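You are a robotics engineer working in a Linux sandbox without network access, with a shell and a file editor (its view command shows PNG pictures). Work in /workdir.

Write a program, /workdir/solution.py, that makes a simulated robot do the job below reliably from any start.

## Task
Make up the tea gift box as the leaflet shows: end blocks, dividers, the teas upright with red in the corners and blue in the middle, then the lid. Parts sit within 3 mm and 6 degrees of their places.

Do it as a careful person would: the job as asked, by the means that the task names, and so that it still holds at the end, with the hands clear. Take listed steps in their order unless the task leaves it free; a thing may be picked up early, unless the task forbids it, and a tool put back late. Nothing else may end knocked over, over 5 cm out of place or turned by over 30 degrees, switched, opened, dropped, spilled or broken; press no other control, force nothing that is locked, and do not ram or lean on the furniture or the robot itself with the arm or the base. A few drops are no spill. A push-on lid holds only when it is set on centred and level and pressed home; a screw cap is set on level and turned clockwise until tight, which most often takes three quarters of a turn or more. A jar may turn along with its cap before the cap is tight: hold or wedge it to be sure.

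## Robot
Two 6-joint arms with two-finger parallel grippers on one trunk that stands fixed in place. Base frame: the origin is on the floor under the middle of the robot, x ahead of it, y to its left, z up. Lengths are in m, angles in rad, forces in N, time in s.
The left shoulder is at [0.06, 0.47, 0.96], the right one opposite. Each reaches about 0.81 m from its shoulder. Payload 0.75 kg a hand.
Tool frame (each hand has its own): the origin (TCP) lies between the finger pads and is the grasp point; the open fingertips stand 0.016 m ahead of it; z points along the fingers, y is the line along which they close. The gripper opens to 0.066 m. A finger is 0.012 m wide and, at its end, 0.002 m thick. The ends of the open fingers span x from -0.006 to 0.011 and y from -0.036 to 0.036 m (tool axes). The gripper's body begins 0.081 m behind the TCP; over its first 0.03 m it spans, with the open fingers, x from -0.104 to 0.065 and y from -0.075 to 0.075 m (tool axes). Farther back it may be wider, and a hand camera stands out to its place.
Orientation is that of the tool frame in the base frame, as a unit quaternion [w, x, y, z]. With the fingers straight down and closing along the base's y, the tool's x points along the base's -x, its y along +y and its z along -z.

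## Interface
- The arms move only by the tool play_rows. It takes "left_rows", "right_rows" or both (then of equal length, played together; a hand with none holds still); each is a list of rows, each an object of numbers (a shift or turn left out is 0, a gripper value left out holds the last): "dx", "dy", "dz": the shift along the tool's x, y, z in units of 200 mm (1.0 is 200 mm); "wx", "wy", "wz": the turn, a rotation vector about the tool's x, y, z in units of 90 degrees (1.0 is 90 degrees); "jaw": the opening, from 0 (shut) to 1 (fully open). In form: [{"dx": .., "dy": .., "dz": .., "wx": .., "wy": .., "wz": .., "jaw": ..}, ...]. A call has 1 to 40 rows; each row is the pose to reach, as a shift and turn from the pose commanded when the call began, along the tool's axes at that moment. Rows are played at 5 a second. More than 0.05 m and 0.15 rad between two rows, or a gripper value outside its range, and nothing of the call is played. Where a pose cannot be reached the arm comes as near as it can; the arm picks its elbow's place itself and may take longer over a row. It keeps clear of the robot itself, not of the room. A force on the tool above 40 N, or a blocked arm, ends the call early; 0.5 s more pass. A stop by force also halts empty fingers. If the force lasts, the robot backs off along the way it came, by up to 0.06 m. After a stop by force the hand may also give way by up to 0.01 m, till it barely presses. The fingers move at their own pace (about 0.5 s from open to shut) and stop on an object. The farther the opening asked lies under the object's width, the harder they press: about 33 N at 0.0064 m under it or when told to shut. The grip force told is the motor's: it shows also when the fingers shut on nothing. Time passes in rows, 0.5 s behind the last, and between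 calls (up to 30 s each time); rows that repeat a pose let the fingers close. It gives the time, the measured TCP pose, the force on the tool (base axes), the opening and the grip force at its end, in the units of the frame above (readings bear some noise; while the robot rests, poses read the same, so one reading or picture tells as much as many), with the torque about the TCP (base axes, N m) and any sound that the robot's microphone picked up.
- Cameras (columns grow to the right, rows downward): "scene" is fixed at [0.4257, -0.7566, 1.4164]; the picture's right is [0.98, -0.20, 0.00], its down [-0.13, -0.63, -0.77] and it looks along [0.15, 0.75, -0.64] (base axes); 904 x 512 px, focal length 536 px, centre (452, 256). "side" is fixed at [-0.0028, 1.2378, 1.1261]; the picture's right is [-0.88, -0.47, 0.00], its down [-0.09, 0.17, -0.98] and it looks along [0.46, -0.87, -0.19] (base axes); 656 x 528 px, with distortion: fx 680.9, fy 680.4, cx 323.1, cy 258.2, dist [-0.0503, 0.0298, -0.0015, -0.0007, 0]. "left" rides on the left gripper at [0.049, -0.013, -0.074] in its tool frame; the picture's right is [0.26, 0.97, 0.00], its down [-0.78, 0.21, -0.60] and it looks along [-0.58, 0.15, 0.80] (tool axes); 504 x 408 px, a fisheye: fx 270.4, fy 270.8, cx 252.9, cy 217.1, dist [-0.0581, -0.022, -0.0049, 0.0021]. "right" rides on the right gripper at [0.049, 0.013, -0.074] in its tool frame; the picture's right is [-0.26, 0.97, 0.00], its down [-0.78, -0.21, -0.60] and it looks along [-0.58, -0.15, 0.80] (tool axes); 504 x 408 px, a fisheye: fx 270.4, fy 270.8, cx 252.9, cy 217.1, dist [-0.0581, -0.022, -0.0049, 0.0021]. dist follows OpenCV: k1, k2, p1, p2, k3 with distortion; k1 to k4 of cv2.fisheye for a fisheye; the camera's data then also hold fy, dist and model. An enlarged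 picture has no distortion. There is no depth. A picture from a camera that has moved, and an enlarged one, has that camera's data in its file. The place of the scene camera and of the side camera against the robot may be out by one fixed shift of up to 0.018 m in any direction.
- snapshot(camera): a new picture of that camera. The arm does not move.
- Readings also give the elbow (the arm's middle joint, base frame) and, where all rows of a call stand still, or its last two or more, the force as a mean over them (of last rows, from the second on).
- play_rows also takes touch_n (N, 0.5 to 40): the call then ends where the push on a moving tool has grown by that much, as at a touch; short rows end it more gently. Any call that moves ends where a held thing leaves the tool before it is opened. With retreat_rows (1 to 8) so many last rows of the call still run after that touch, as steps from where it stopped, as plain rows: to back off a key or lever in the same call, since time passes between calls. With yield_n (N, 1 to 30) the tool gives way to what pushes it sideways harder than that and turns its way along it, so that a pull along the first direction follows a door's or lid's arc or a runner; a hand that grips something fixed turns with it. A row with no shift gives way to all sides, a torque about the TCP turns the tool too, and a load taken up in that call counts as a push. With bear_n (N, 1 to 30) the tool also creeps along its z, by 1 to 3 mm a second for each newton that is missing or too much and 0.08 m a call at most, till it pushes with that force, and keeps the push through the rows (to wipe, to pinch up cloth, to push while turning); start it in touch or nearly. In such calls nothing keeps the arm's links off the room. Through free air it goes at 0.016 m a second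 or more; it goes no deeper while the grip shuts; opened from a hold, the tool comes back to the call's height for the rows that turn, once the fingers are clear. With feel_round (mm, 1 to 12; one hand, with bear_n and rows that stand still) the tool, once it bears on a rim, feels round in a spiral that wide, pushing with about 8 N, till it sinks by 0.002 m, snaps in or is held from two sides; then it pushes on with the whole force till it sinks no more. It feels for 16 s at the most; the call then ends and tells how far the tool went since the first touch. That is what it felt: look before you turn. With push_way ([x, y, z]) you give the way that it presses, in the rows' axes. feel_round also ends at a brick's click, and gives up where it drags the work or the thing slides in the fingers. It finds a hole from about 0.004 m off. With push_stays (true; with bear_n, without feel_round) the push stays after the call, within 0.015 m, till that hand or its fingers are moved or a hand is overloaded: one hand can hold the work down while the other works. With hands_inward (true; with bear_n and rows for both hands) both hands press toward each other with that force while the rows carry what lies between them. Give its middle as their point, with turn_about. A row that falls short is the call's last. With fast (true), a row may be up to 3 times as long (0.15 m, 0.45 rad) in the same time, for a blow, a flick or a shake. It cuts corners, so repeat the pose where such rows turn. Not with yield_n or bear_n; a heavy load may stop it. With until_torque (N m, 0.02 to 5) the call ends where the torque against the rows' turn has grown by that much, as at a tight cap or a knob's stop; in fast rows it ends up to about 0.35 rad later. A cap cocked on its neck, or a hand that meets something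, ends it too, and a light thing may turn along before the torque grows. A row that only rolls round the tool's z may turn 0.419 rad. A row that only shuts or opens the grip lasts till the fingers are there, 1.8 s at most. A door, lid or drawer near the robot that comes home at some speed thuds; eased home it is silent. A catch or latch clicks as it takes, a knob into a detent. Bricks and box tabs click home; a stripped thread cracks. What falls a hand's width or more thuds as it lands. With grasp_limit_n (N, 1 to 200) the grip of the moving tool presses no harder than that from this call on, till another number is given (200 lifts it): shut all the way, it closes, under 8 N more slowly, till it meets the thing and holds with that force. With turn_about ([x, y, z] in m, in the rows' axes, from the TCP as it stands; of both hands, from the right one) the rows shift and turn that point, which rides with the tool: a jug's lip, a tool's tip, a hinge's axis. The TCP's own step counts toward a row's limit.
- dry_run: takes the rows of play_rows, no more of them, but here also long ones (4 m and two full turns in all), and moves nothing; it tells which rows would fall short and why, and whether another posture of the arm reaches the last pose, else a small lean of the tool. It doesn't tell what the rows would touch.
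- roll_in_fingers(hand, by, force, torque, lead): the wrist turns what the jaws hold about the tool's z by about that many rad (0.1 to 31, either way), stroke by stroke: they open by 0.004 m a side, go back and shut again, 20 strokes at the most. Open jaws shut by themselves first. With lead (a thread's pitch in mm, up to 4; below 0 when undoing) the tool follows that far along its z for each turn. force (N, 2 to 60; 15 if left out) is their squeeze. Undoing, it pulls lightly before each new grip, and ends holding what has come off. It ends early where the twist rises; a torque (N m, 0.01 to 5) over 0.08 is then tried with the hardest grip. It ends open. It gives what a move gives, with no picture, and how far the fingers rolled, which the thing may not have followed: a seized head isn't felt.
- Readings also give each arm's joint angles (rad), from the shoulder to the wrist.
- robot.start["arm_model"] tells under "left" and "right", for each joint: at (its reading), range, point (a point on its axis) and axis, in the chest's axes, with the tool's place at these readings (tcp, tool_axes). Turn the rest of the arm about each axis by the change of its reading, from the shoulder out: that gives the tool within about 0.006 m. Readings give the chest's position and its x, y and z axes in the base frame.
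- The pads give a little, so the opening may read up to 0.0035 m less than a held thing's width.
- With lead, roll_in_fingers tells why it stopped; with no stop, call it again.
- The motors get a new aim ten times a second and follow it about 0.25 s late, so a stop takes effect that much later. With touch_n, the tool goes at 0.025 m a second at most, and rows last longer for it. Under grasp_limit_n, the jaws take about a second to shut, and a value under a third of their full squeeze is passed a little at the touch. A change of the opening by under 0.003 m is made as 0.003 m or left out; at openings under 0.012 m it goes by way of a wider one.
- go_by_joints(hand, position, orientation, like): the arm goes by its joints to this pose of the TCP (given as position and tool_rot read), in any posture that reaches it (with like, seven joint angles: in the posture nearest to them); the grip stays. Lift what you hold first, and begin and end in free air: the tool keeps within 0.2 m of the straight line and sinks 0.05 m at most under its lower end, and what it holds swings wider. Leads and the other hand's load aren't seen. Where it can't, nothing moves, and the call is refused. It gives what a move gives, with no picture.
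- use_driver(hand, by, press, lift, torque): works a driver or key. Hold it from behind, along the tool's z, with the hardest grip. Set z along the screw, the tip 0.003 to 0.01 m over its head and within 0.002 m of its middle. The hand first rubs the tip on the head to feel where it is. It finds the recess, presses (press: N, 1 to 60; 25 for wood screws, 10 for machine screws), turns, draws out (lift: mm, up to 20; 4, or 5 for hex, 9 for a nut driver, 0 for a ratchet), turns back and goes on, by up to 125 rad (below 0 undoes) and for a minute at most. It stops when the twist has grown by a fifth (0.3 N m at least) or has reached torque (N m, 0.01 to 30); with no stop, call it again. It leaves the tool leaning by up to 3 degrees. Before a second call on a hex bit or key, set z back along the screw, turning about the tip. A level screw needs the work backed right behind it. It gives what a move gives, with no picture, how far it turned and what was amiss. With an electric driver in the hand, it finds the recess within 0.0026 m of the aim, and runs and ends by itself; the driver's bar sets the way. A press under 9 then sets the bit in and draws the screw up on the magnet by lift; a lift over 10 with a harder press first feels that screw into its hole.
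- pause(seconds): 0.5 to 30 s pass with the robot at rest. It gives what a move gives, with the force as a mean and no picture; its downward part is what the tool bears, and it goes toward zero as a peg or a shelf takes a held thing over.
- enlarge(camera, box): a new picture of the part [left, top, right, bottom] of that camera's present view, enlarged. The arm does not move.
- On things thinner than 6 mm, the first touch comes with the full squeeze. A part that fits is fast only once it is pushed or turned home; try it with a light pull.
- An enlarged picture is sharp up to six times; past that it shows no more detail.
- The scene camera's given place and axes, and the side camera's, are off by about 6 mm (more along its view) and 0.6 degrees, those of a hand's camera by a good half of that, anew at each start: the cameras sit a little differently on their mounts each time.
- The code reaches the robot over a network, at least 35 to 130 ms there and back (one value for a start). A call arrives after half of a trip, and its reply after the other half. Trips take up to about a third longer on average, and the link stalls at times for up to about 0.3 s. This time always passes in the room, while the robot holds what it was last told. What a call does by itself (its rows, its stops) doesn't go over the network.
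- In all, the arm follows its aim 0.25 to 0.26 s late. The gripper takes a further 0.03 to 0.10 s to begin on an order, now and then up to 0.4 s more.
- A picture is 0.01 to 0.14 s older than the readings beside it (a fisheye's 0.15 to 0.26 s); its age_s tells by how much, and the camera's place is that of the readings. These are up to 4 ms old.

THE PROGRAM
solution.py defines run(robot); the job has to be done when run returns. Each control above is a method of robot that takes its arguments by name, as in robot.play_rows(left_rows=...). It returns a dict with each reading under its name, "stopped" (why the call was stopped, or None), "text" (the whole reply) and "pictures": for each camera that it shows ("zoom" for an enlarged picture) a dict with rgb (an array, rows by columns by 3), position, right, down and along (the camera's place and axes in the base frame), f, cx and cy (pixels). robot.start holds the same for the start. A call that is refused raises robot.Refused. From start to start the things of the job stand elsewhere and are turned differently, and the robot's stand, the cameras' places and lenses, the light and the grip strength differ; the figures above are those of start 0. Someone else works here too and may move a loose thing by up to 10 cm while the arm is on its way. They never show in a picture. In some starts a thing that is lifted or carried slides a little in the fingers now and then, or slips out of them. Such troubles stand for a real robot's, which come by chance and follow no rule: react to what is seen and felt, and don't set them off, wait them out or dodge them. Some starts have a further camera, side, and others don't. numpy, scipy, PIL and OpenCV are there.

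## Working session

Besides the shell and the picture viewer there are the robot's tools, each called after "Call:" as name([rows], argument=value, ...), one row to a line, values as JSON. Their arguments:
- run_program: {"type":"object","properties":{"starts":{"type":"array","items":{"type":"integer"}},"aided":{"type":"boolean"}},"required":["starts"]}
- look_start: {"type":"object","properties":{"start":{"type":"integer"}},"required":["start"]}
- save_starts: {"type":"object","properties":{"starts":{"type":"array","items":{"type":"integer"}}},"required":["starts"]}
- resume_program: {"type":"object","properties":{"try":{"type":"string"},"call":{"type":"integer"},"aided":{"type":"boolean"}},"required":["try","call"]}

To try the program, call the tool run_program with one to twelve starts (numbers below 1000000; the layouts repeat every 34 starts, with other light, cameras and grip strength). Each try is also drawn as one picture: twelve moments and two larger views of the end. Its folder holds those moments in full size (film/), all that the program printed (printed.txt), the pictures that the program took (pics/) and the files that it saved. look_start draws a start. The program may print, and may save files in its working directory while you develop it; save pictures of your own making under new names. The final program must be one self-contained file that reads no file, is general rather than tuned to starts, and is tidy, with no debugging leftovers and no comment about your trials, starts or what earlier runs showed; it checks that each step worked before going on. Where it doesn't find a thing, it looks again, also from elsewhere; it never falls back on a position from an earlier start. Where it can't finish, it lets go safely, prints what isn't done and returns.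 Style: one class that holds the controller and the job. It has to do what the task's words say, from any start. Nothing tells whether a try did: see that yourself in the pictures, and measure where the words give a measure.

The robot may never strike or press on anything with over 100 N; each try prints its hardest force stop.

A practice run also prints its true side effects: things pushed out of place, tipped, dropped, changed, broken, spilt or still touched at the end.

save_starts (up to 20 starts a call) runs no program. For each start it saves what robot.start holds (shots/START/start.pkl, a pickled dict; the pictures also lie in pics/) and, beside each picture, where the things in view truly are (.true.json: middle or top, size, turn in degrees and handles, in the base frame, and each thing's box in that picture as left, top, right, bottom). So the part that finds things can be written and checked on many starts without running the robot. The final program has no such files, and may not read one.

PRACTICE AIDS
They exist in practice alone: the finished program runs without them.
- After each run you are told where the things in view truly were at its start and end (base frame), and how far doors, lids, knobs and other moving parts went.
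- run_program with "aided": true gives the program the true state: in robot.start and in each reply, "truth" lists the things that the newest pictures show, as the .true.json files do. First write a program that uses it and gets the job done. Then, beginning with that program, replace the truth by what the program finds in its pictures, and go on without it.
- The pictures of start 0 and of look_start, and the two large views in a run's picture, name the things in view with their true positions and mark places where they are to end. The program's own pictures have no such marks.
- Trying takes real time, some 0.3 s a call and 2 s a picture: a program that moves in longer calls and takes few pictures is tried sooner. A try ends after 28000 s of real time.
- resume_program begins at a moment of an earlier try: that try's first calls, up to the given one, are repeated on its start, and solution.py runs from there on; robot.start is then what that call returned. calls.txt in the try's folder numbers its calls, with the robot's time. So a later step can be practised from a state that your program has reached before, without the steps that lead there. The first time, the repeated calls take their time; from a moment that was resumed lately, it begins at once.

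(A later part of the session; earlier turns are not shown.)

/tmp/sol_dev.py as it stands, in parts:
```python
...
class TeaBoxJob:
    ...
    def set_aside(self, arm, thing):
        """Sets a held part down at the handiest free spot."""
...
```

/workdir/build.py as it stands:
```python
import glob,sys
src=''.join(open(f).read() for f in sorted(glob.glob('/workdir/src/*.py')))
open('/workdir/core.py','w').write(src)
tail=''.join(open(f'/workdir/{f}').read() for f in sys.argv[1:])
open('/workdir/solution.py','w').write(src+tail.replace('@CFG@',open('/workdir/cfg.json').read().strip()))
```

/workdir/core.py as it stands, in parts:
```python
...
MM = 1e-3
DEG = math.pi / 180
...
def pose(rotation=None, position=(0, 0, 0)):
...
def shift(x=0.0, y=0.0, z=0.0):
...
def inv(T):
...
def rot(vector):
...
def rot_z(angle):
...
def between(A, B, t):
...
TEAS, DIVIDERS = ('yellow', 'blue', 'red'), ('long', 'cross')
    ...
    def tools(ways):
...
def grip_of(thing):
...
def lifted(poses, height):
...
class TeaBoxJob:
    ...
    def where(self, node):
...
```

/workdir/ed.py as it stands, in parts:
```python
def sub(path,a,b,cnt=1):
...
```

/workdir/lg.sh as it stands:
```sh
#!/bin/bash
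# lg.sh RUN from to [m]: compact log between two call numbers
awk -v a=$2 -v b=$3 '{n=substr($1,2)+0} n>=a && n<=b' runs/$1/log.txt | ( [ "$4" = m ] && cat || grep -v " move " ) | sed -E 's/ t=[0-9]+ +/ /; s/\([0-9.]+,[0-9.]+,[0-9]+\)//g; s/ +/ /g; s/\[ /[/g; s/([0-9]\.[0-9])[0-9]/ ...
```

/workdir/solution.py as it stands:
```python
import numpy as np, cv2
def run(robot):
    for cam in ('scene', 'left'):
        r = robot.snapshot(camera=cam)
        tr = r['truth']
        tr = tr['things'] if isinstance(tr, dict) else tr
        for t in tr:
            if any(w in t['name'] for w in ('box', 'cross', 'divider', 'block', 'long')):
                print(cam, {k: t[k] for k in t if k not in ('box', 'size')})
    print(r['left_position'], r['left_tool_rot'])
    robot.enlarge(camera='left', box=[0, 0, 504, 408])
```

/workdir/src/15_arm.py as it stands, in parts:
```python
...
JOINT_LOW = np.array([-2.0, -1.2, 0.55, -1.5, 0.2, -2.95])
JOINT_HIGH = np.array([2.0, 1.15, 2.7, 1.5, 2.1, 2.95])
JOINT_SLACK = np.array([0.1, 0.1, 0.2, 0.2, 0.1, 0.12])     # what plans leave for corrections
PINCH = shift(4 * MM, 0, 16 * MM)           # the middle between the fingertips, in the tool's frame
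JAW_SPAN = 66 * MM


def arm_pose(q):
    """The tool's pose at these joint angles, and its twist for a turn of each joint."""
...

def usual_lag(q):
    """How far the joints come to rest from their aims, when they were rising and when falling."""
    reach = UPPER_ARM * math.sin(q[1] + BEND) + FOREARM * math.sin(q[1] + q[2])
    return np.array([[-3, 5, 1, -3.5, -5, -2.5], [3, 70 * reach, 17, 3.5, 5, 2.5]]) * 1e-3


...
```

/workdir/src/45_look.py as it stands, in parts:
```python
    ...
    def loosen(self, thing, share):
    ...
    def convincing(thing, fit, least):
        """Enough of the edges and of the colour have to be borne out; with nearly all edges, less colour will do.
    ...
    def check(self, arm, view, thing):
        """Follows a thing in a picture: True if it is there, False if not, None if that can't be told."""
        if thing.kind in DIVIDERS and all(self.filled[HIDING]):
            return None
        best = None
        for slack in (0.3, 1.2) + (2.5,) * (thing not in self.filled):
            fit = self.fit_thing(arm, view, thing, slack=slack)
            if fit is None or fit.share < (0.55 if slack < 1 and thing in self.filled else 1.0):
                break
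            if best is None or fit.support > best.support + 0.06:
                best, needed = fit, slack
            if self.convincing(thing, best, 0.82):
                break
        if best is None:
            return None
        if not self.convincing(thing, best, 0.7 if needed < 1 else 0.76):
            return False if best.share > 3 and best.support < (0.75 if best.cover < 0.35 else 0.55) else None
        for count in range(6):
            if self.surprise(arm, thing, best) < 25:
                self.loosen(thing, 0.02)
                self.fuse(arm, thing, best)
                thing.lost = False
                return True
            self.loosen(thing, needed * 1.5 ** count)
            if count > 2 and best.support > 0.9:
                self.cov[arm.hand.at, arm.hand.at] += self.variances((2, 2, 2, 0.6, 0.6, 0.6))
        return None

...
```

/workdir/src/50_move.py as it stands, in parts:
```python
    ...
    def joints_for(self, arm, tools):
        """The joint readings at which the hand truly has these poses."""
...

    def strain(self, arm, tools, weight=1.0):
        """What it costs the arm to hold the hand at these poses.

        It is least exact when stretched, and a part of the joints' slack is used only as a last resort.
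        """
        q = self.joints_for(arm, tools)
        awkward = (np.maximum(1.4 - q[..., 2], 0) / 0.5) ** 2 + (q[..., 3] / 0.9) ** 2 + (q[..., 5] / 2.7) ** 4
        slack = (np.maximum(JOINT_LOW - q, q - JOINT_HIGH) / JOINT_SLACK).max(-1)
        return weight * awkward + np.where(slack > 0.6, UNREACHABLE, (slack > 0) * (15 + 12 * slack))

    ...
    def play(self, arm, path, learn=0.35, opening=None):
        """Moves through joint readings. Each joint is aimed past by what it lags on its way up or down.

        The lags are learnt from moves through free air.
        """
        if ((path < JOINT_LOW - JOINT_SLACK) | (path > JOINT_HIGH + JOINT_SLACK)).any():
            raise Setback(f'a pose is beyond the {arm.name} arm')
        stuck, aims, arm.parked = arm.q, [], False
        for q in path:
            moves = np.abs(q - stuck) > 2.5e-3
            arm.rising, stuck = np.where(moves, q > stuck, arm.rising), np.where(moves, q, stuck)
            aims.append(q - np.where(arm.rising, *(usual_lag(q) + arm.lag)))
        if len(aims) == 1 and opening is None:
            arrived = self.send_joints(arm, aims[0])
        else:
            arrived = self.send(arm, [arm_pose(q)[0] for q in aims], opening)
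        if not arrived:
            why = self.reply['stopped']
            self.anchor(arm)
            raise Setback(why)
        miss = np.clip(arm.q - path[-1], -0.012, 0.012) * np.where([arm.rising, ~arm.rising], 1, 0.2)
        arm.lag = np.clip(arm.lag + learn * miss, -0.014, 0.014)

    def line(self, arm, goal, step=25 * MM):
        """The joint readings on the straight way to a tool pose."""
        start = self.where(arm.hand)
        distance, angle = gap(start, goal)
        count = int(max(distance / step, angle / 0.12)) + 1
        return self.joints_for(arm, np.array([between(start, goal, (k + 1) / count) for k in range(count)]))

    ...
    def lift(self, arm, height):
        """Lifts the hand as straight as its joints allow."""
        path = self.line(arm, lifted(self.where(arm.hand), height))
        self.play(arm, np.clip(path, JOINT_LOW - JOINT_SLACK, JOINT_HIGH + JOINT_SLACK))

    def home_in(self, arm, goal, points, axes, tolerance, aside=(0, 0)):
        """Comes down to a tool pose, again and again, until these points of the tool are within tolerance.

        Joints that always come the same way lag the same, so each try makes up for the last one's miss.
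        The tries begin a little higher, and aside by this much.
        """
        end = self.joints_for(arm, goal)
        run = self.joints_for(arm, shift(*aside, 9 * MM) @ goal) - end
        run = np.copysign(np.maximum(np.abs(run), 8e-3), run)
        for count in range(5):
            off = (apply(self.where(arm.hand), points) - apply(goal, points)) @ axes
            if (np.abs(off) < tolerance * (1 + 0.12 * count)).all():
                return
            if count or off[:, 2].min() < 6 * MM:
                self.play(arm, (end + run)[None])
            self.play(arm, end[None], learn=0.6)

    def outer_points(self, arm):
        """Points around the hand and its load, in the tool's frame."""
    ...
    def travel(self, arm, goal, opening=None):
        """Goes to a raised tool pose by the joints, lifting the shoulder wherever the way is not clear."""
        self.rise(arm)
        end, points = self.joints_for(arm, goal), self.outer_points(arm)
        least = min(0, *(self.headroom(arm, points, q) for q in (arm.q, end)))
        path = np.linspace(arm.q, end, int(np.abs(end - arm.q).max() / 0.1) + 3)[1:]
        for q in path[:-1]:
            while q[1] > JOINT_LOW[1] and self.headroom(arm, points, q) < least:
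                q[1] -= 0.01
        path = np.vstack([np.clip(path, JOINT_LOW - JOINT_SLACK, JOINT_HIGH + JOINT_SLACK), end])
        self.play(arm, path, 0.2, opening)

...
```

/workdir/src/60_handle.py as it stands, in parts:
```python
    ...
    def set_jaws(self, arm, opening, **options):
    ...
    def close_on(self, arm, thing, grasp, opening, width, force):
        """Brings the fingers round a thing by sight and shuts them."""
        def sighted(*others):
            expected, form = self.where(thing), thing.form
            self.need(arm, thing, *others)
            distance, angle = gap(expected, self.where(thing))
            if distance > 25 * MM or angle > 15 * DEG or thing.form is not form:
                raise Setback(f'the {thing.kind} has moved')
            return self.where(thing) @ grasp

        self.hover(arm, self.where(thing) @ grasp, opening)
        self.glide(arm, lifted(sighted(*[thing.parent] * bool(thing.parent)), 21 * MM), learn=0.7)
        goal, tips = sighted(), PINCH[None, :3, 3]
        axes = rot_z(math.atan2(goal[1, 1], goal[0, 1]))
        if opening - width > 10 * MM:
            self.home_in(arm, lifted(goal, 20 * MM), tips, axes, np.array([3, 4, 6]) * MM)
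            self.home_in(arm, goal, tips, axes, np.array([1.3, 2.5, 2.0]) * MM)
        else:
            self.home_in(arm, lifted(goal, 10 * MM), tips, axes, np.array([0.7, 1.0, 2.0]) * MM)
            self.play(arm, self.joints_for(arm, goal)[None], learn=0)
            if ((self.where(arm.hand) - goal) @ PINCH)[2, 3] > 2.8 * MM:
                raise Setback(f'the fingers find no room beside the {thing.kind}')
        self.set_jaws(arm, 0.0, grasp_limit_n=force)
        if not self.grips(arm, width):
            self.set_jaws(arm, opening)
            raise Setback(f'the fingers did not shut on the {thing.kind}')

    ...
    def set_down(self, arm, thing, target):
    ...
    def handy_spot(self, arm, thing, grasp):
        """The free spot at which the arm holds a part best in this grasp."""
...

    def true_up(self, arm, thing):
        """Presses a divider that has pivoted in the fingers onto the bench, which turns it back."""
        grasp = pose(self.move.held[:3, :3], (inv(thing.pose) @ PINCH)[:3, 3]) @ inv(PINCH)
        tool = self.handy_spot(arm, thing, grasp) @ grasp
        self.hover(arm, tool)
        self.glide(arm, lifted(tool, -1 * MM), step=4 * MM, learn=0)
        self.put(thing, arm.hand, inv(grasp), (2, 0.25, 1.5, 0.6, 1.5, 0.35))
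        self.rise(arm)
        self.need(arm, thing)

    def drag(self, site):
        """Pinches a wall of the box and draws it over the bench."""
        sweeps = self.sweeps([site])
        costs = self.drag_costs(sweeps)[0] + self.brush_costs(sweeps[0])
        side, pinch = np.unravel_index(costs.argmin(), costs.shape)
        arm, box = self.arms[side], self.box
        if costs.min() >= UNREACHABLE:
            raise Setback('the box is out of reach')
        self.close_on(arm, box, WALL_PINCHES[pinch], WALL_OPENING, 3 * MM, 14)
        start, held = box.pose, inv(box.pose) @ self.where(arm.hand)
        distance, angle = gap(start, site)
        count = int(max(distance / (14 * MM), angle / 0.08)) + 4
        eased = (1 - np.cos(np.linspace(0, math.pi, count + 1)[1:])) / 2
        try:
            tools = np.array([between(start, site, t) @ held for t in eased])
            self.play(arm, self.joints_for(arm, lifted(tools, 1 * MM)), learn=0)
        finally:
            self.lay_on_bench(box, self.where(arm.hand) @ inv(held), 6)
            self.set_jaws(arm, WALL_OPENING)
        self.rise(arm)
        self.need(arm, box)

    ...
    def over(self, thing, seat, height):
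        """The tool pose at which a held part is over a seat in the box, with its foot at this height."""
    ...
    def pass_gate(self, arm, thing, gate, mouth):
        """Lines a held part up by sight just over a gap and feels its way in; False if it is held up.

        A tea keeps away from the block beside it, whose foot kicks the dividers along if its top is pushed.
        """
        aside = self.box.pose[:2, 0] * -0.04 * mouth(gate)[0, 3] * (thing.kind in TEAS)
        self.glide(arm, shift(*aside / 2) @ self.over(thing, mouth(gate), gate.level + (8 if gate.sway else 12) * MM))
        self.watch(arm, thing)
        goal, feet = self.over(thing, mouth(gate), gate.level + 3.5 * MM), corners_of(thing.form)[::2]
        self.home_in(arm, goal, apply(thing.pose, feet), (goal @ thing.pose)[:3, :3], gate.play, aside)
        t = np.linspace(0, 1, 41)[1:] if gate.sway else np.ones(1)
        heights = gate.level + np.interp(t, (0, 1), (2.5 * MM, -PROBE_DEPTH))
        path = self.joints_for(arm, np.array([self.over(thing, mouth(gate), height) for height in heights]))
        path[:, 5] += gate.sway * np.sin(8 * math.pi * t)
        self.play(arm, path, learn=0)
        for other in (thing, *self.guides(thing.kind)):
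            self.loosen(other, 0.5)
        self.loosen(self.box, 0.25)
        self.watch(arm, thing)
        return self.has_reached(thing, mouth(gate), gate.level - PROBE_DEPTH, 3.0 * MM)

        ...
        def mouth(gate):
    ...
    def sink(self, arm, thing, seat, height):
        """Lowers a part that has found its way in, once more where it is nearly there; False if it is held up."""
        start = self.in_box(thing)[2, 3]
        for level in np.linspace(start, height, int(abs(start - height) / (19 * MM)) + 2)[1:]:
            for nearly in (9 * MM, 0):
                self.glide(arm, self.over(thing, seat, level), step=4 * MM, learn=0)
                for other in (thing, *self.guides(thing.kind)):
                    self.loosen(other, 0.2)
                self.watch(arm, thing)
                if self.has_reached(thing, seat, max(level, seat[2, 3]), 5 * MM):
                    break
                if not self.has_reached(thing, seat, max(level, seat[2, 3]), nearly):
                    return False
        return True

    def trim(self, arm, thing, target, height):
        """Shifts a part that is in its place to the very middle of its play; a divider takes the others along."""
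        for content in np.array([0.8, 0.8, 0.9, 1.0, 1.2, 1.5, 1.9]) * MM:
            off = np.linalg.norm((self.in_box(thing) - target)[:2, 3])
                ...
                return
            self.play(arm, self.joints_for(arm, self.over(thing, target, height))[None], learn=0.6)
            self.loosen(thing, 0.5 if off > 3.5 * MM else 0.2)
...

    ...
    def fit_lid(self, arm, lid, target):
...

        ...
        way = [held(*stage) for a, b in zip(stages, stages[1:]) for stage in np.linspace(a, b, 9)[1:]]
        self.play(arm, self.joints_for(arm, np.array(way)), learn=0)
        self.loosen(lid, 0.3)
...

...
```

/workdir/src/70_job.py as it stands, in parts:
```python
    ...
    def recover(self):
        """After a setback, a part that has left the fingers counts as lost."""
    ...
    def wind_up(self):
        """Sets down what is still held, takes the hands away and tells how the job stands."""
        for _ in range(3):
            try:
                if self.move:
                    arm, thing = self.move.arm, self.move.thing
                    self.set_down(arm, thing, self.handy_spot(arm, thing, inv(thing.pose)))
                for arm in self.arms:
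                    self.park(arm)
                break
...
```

```bash
cd /workdir; cat > t_x.py <<'E'
from ed import *
sub('src/15_arm.py','''JAW_SPAN = 66 * MM
''','''JAW_SPAN = 66 * MM
LEANS = np.array([pose(rot(rot_z(way * math.pi / 4)[0] * size * DEG))
                  for size in (0, 1, 2, 3, 4.5, 6, 8, 11) for way in range(8)])
''')
sub('src/15_arm.py','''def usual_lag(q):''','''def beyond(q):
    """Whether the arm cannot take these joint angles."""
    return ((q < JOINT_LOW - JOINT_SLACK) | (q > JOINT_HIGH + JOINT_SLACK)).any(-1)


def usual_lag(q):''')
sub('src/50_move.py','''    def strain(self, arm, tools, weight=1.0):''','''    def path_for(self, arm, *tools):
        """The joint readings for poses; one out of reach leans about the fingertips as little as it takes."""
        path = self.joints_for(arm, np.array(tools))
        for k in np.flatnonzero(beyond(path)):
            tip = shift(*(tools[k] @ PINCH)[:3, 3])
            leaning = self.joints_for(arm, tip @ LEANS @ inv(tip) @ tools[k])
            path[k] = leaning[np.argmin(beyond(leaning))]
        return path

    def strain(self, arm, tools, weight=1.0):''')
sub('src/50_move.py','''        if ((path < JOINT_LOW - JOINT_SLACK) | (path > JOINT_HIGH + JOINT_SLACK)).any():''','''        if beyond(path).any():''')
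sub('src/50_move.py','''        return self.joints_for(arm, np.array([between(start, goal, (k + 1) / count) for k in range(count)]))''','''        return self.path_for(arm, *(between(start, goal, (k + 1) / count) for k in range(count)))''')
sub('src/50_move.py','''        end = self.joints_for(arm, goal)
        run = self.joints_for(arm, shift(*aside, 9 * MM) @ goal) - end
        run = np.copysign(np.maximum(np.abs(run), 8e-3), run)
''','''        end, start = self.path_for(arm, goal, shift(*aside, 9 * MM) @ goal)
        start = within_limits(end + np.copysign(np.maximum(np.abs(start - end), 8e-3), start - end))
''')
sub('src/50_move.py','''                self.play(arm, (end + run)[None])''','''                self.play(arm, start[None])''')
sub('src/50_move.py','''        path = self.line(arm, lifted(self.where(arm.hand), height))
        self.play(arm, np.clip(path, JOINT_LOW - JOINT_SLACK, JOINT_HIGH + JOINT_SLACK))''','''        self.play(arm, within_limits(self.line(arm, lifted(self.where(arm.hand), height))))''')
sub('src/50_move.py','''        end, points = self.joints_for(arm, goal), self.outer_points(arm)''','''        end, points = self.path_for(arm, goal)[0], self.outer_points(arm)''')
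sub('src/50_move.py','''        path = np.vstack([np.clip(path, JOINT_LOW - JOINT_SLACK, JOINT_HIGH + JOINT_SLACK), end])
        self.play(arm, path, 0.2, opening)''','''        self.play(arm, np.vstack([within_limits(path), end]), 0.2, opening)''')
sub('src/15_arm.py','''def beyond(q):
    """Whether the arm cannot take these joint angles."""
    return ((q < JOINT_LOW - JOINT_SLACK) | (q > JOINT_HIGH + JOINT_SLACK)).any(-1)
''','''def within_limits(q):
    return np.clip(q, JOINT_LOW - JOINT_SLACK, JOINT_HIGH + JOINT_SLACK)


def beyond(q):
    """Whether the arm cannot take these joint angles."""
    return (q != within_limits(q)).any(-1)
''')
H='src/60_handle.py'
sub(H,'''self.play(arm, self.joints_for(arm, goal)[None], learn=0)''','''self.play(arm, self.path_for(arm, goal), learn=0)''')
sub(H,'''self.play(arm, self.joints_for(arm, lifted(tools, 1 * MM)), learn=0)''','''self.play(arm, self.path_for(arm, *lifted(tools, 1 * MM)), learn=0)''')
sub(H,'''        path = self.joints_for(arm, np.array([self.over(thing, mouth(gate), height) for height in heights]))''','''        path = self.path_for(arm, *(self.over(thing, mouth(gate), height) for height in heights))''')
sub(H,'''self.play(arm, self.joints_for(arm, self.over(thing, target, height))[None], learn=0.6)''','''self.play(arm, self.path_for(arm, self.over(thing, target, height)), learn=0.6)''')
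sub(H,'''self.play(arm, self.joints_for(arm, np.array(way)), learn=0)''','''self.play(arm, self.path_for(arm, *way), learn=0)''')
sub(H,'''        """Lowers a part that has found its way in, once more where it is nearly there; False if it is held up."""''','''        """Lowers a part that has found its way in, once more where it is nearly there; False if it is held up.

        A divider that is nearly there will drop the rest of the way.
        """''')
sub(H,'''            for nearly in (9 * MM, 0):''','''            for nearly in (9 * MM, 9 * MM * (thing.kind in DIVIDERS)):''')
L='src/45_look.py'
sub(L,'''        """Follows a thing in a picture: True if it is there, False if not, None if that can't be told."""
''','''        """Follows a thing in a picture: True if it is there, False if not, None if that can't be told.

        The scene camera is only an aid and has to be surer, the more so while its own place is vague.
        """
''')
sub(L,'''        if not self.convincing(thing, best, 0.7 if needed < 1 else 0.76):
            return False if best.share > 3 and best.support < (0.75 if best.cover < 0.35 else 0.55) else None
''','''        if not self.convincing(thing, best, 0.82 if arm is self.eye else 0.7 if needed < 1 else 0.76):
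            return False if best.share > 3 and best.support < (0.75 if best.cover < 0.35 else 0.55) else None
        if np.diag(self.cov)[arm.hand.at][:3].sum() > (12 * MM) ** 2 and (best.share < 4 or best.support < 0.88):
            return None
''')
sub(L,'''            self.loosen(thing, needed * 1.5 ** count)''','''            self.loosen(thing, max(needed, bool(self.move) and thing is self.move.thing) * 1.5 ** count)''')
J='src/70_job.py'
sub(J,'''        for _ in range(3):
            try:
                if self.move:
                    arm, thing = self.move.arm, self.move.thing
                    self.set_down(arm, thing, self.handy_spot(arm, thing, inv(thing.pose)))
''','''        for tries in range(4):
            try:
                if self.move and tries < 2:
                    self.set_aside()
                elif self.move:
                    self.set_jaws(self.move.arm, grip_of(self.move.thing).opening)
                    self.recover()
''')
sub(H,'''    def true_up(self, arm, thing):''','''    def set_aside(self):
        arm, thing = self.move.arm, self.move.thing
        self.set_down(arm, thing, self.handy_spot(arm, thing, inv(thing.pose)))

    def true_up(self, arm, thing):''')
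sub(H,'''            self.set_down(arm, thing, self.handy_spot(arm, thing, inv(thing.pose)))
        elif move.place''','''            self.set_aside()
        elif move.place''')
E
PYTHONPATH=. python t_x.py; grep -n "joints_for" src/*.py | cut -c1-150; python build.py; python t_unused.py
```

```text
src/50_move.py:4:    def joints_for(self, arm, tools):
src/50_move.py:10:        path = self.joints_for(arm, np.array(tools))
src/50_move.py:13:            leaning = self.joints_for(arm, tip @ LEANS @ inv(tip) @ tools[k])
src/50_move.py:22:        q = self.joints_for(arm, tools)
src/60_handle.py:375:        turns = np.abs(self.joints_for(arm, tools)[:, 5] - arm.q[5] - turn)
meth __init__
func run
long []
```

```bash
cd /workdir; echo '{"resume":"047_start176/st/step0368.pkl"}' > cfg.json; python build.py tail.py tail_dev.py
```

```text
(no output)
```

Call:
resume_program(try="047_start176", call=368)

```text
start 176: the program ran to its end; ended at 1083 s after 714 calls; force stops 0; side effects: none; picture: runs/049_start176/film.png
truly, at the start (base frame, m): tea gift box middle [0.498, -0.017, 0.76], turned 87.0 degrees; grooved end block middle [0.577, -0.227, 0.768], turned 107.0 degrees; grooved end block middle [0.646, -0.42, 0.768], turned -111.0 degrees; long divider middle [0.31, 0.214, 0.768], turned -81.0 degrees; cross divider middle [0.342, 0.219, 0.768], turned -81.0 degrees; long divider middle [0.374, 0.225, 0.768], turned -81.0 degrees; cross divider middle [0.405, 0.23, 0.768], turned -81.0 degrees; little tea carton middle [0.367, -0.303, 0.766], turned -108.0 degrees; tea tube middle [0.316, -0.227, 0.766], turned -57.0 degrees; little tea carton middle [0.51, -0.38, 0.766], turned 112.0 degrees; tea tube middle [0.345, -0.522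, 0.766], turned -27.0 degrees; little tea carton middle [0.383, -0.437, 0.766], turned 27.0 degrees; tea tube middle [0.289, -0.38, 0.766], turned -72.0 degrees; little tea carton middle [0.363, -0.032, 0.766], turned -112.0 degrees; tea tube middle [0.42, -0.194, 0.766], turned 87.0 degrees; little tea carton middle [0.604, -0.541, 0.766], turned -115.0 degrees
truly, at the end (base frame, m): tea gift box middle [0.411, -0.022, 0.76], turned 100.0 degrees; grooved end block middle [0.397, 0.054, 0.772], turned 100.0 degrees; grooved end block middle [0.424, -0.098, 0.772], turned -80.0 degrees; long divider middle [0.433, -0.017, 0.762], turned -80.0 degrees; cross divider middle [0.415, -0.045, 0.762], turned 11.0 degrees; long divider middle [0.387, -0.026, 0.762], turned -80.0 degrees; cross divider middle [0.406, 0.001, 0.762], turned 11.0 degrees; little tea carton middle [0.449, 0.034, 0.77], turned 99.0 degrees; tea tube middle [0.365, -0.031, 0.77], turned -84.0 degrees; little tea carton middle [0.373, -0.076, 0.77], turned -170.0 degrees; tea tube middle [0.419, -0.068, 0.77], turned 47.0 degrees; little tea carton middle [0.41, -0.022, 0.77], turned 11.0 degrees; tea tube middle [0.458, -0.012, 0.77], turned -65.0 degrees; little tea carton middle [0.356, 0.016, 0.77], turned -172.0 degrees; tea tube middle [0.403, 0.025, 0.77], turned 126.0 degrees; little tea carton middle [0.466, -0.059, 0.77], turned 10.0 degrees
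Setback: the fingers find no room beside the red
The gift box is made up.
```

```bash
cd /workdir; W=170 ./lg.sh 049_start176 368 425 | grep -v "eye E" | head -24; ./ov.sh 049
```

```text
#370 STEP 5
#370 MOVE cross left place 5 cost 4.5 tilt 21 [0.3 0.2]
#373 look l cro rac blo box 
#376 look l cro rac blo 
#378 jaws l 0 -> 1.9 29.6
#381 look l cro rac box? | H [-0.6 0.0 0.8 0.4 0.6 -0.1] S [-41.3 238.4 75.5 -0.0 -0.7 -98.1]
#385 look l box cro lon blo | H [-1.9 0.3 -0.2 0.1 3.5 -0.2] S [0.4 -1.0 70.5 0.0 -2.6 -1.7 ]
#389 look l cro box** lon lon blo cro | H [-1.8 0.3 -0.4 0.0 4.6 -0.3] S [-0.6 -0.1 43.2 0.1 -0.4 -0.0]
#401 look l cro box? lon lon blo cro blo | H [-1.6 0.2 -0.7 0.2 4.5 -0.3] S [-0.8 0.1 27.5 0.4 0.0 -0.5]
#401 GATE cross 40 ok calls 16
#405 look l cro box? lon lon blo cro blo | H [-1.6 0.2 -1.1 0.1 4.7 -0.3] S [-0.4 0.2 29.0 -0.3 -0.3 -0.9]
#412 look l cro box? lon lon blo cro blo | H [-1.5 0.3 -0.5 -0.0 5.1 -0.3] S [-0.4 0.4 8.7 0.3 -0.4 -0.2]
#412 GATE cross 22 ok calls 11
#416 look l cro box? lon lon blo cro blo | H [-1.2 0.3 -0.5 0.3 7.3 -0.3] S [-1.8 -0.1 3.1 0.0 -2.1 -0.1]
#416 SINK cross 5 ok
#420 look l cro box? lon* lon blo cro blo | H [-1.2 0.3 -0.5 0.5 12.2 -0.2] S [0.3 -0.0 3.6 -0.0 -5.2 -0.7]
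#420 TRIM cross 4 [0.3 1.7] [0.5 -0.3 3.6 ]
#421 jaws l 16 -> 16.0 0.1
== 049_start176 #1081 t=1083 11 done The gift box is made up.
 cro DRAG blu yel yel yel yel red red red
  #924 M red r12 t28 | G 60 ok | G 40 ok | S 17 ok | NOTE centre red 13 [-1.87 -1.23] | NOTE top grip right tilt 0 closing [-0. 1.] | !fingers find no room beside the red | NOTE centre red 13 [-2.45 -1.18] | NOTE top grip right tilt 28 closing [0. 1.]
 lid
```

```bash
cd /workdir; echo '{}' > cfg.json; python build.py tail.py tail_dev.py
```

```text
(no output)
```

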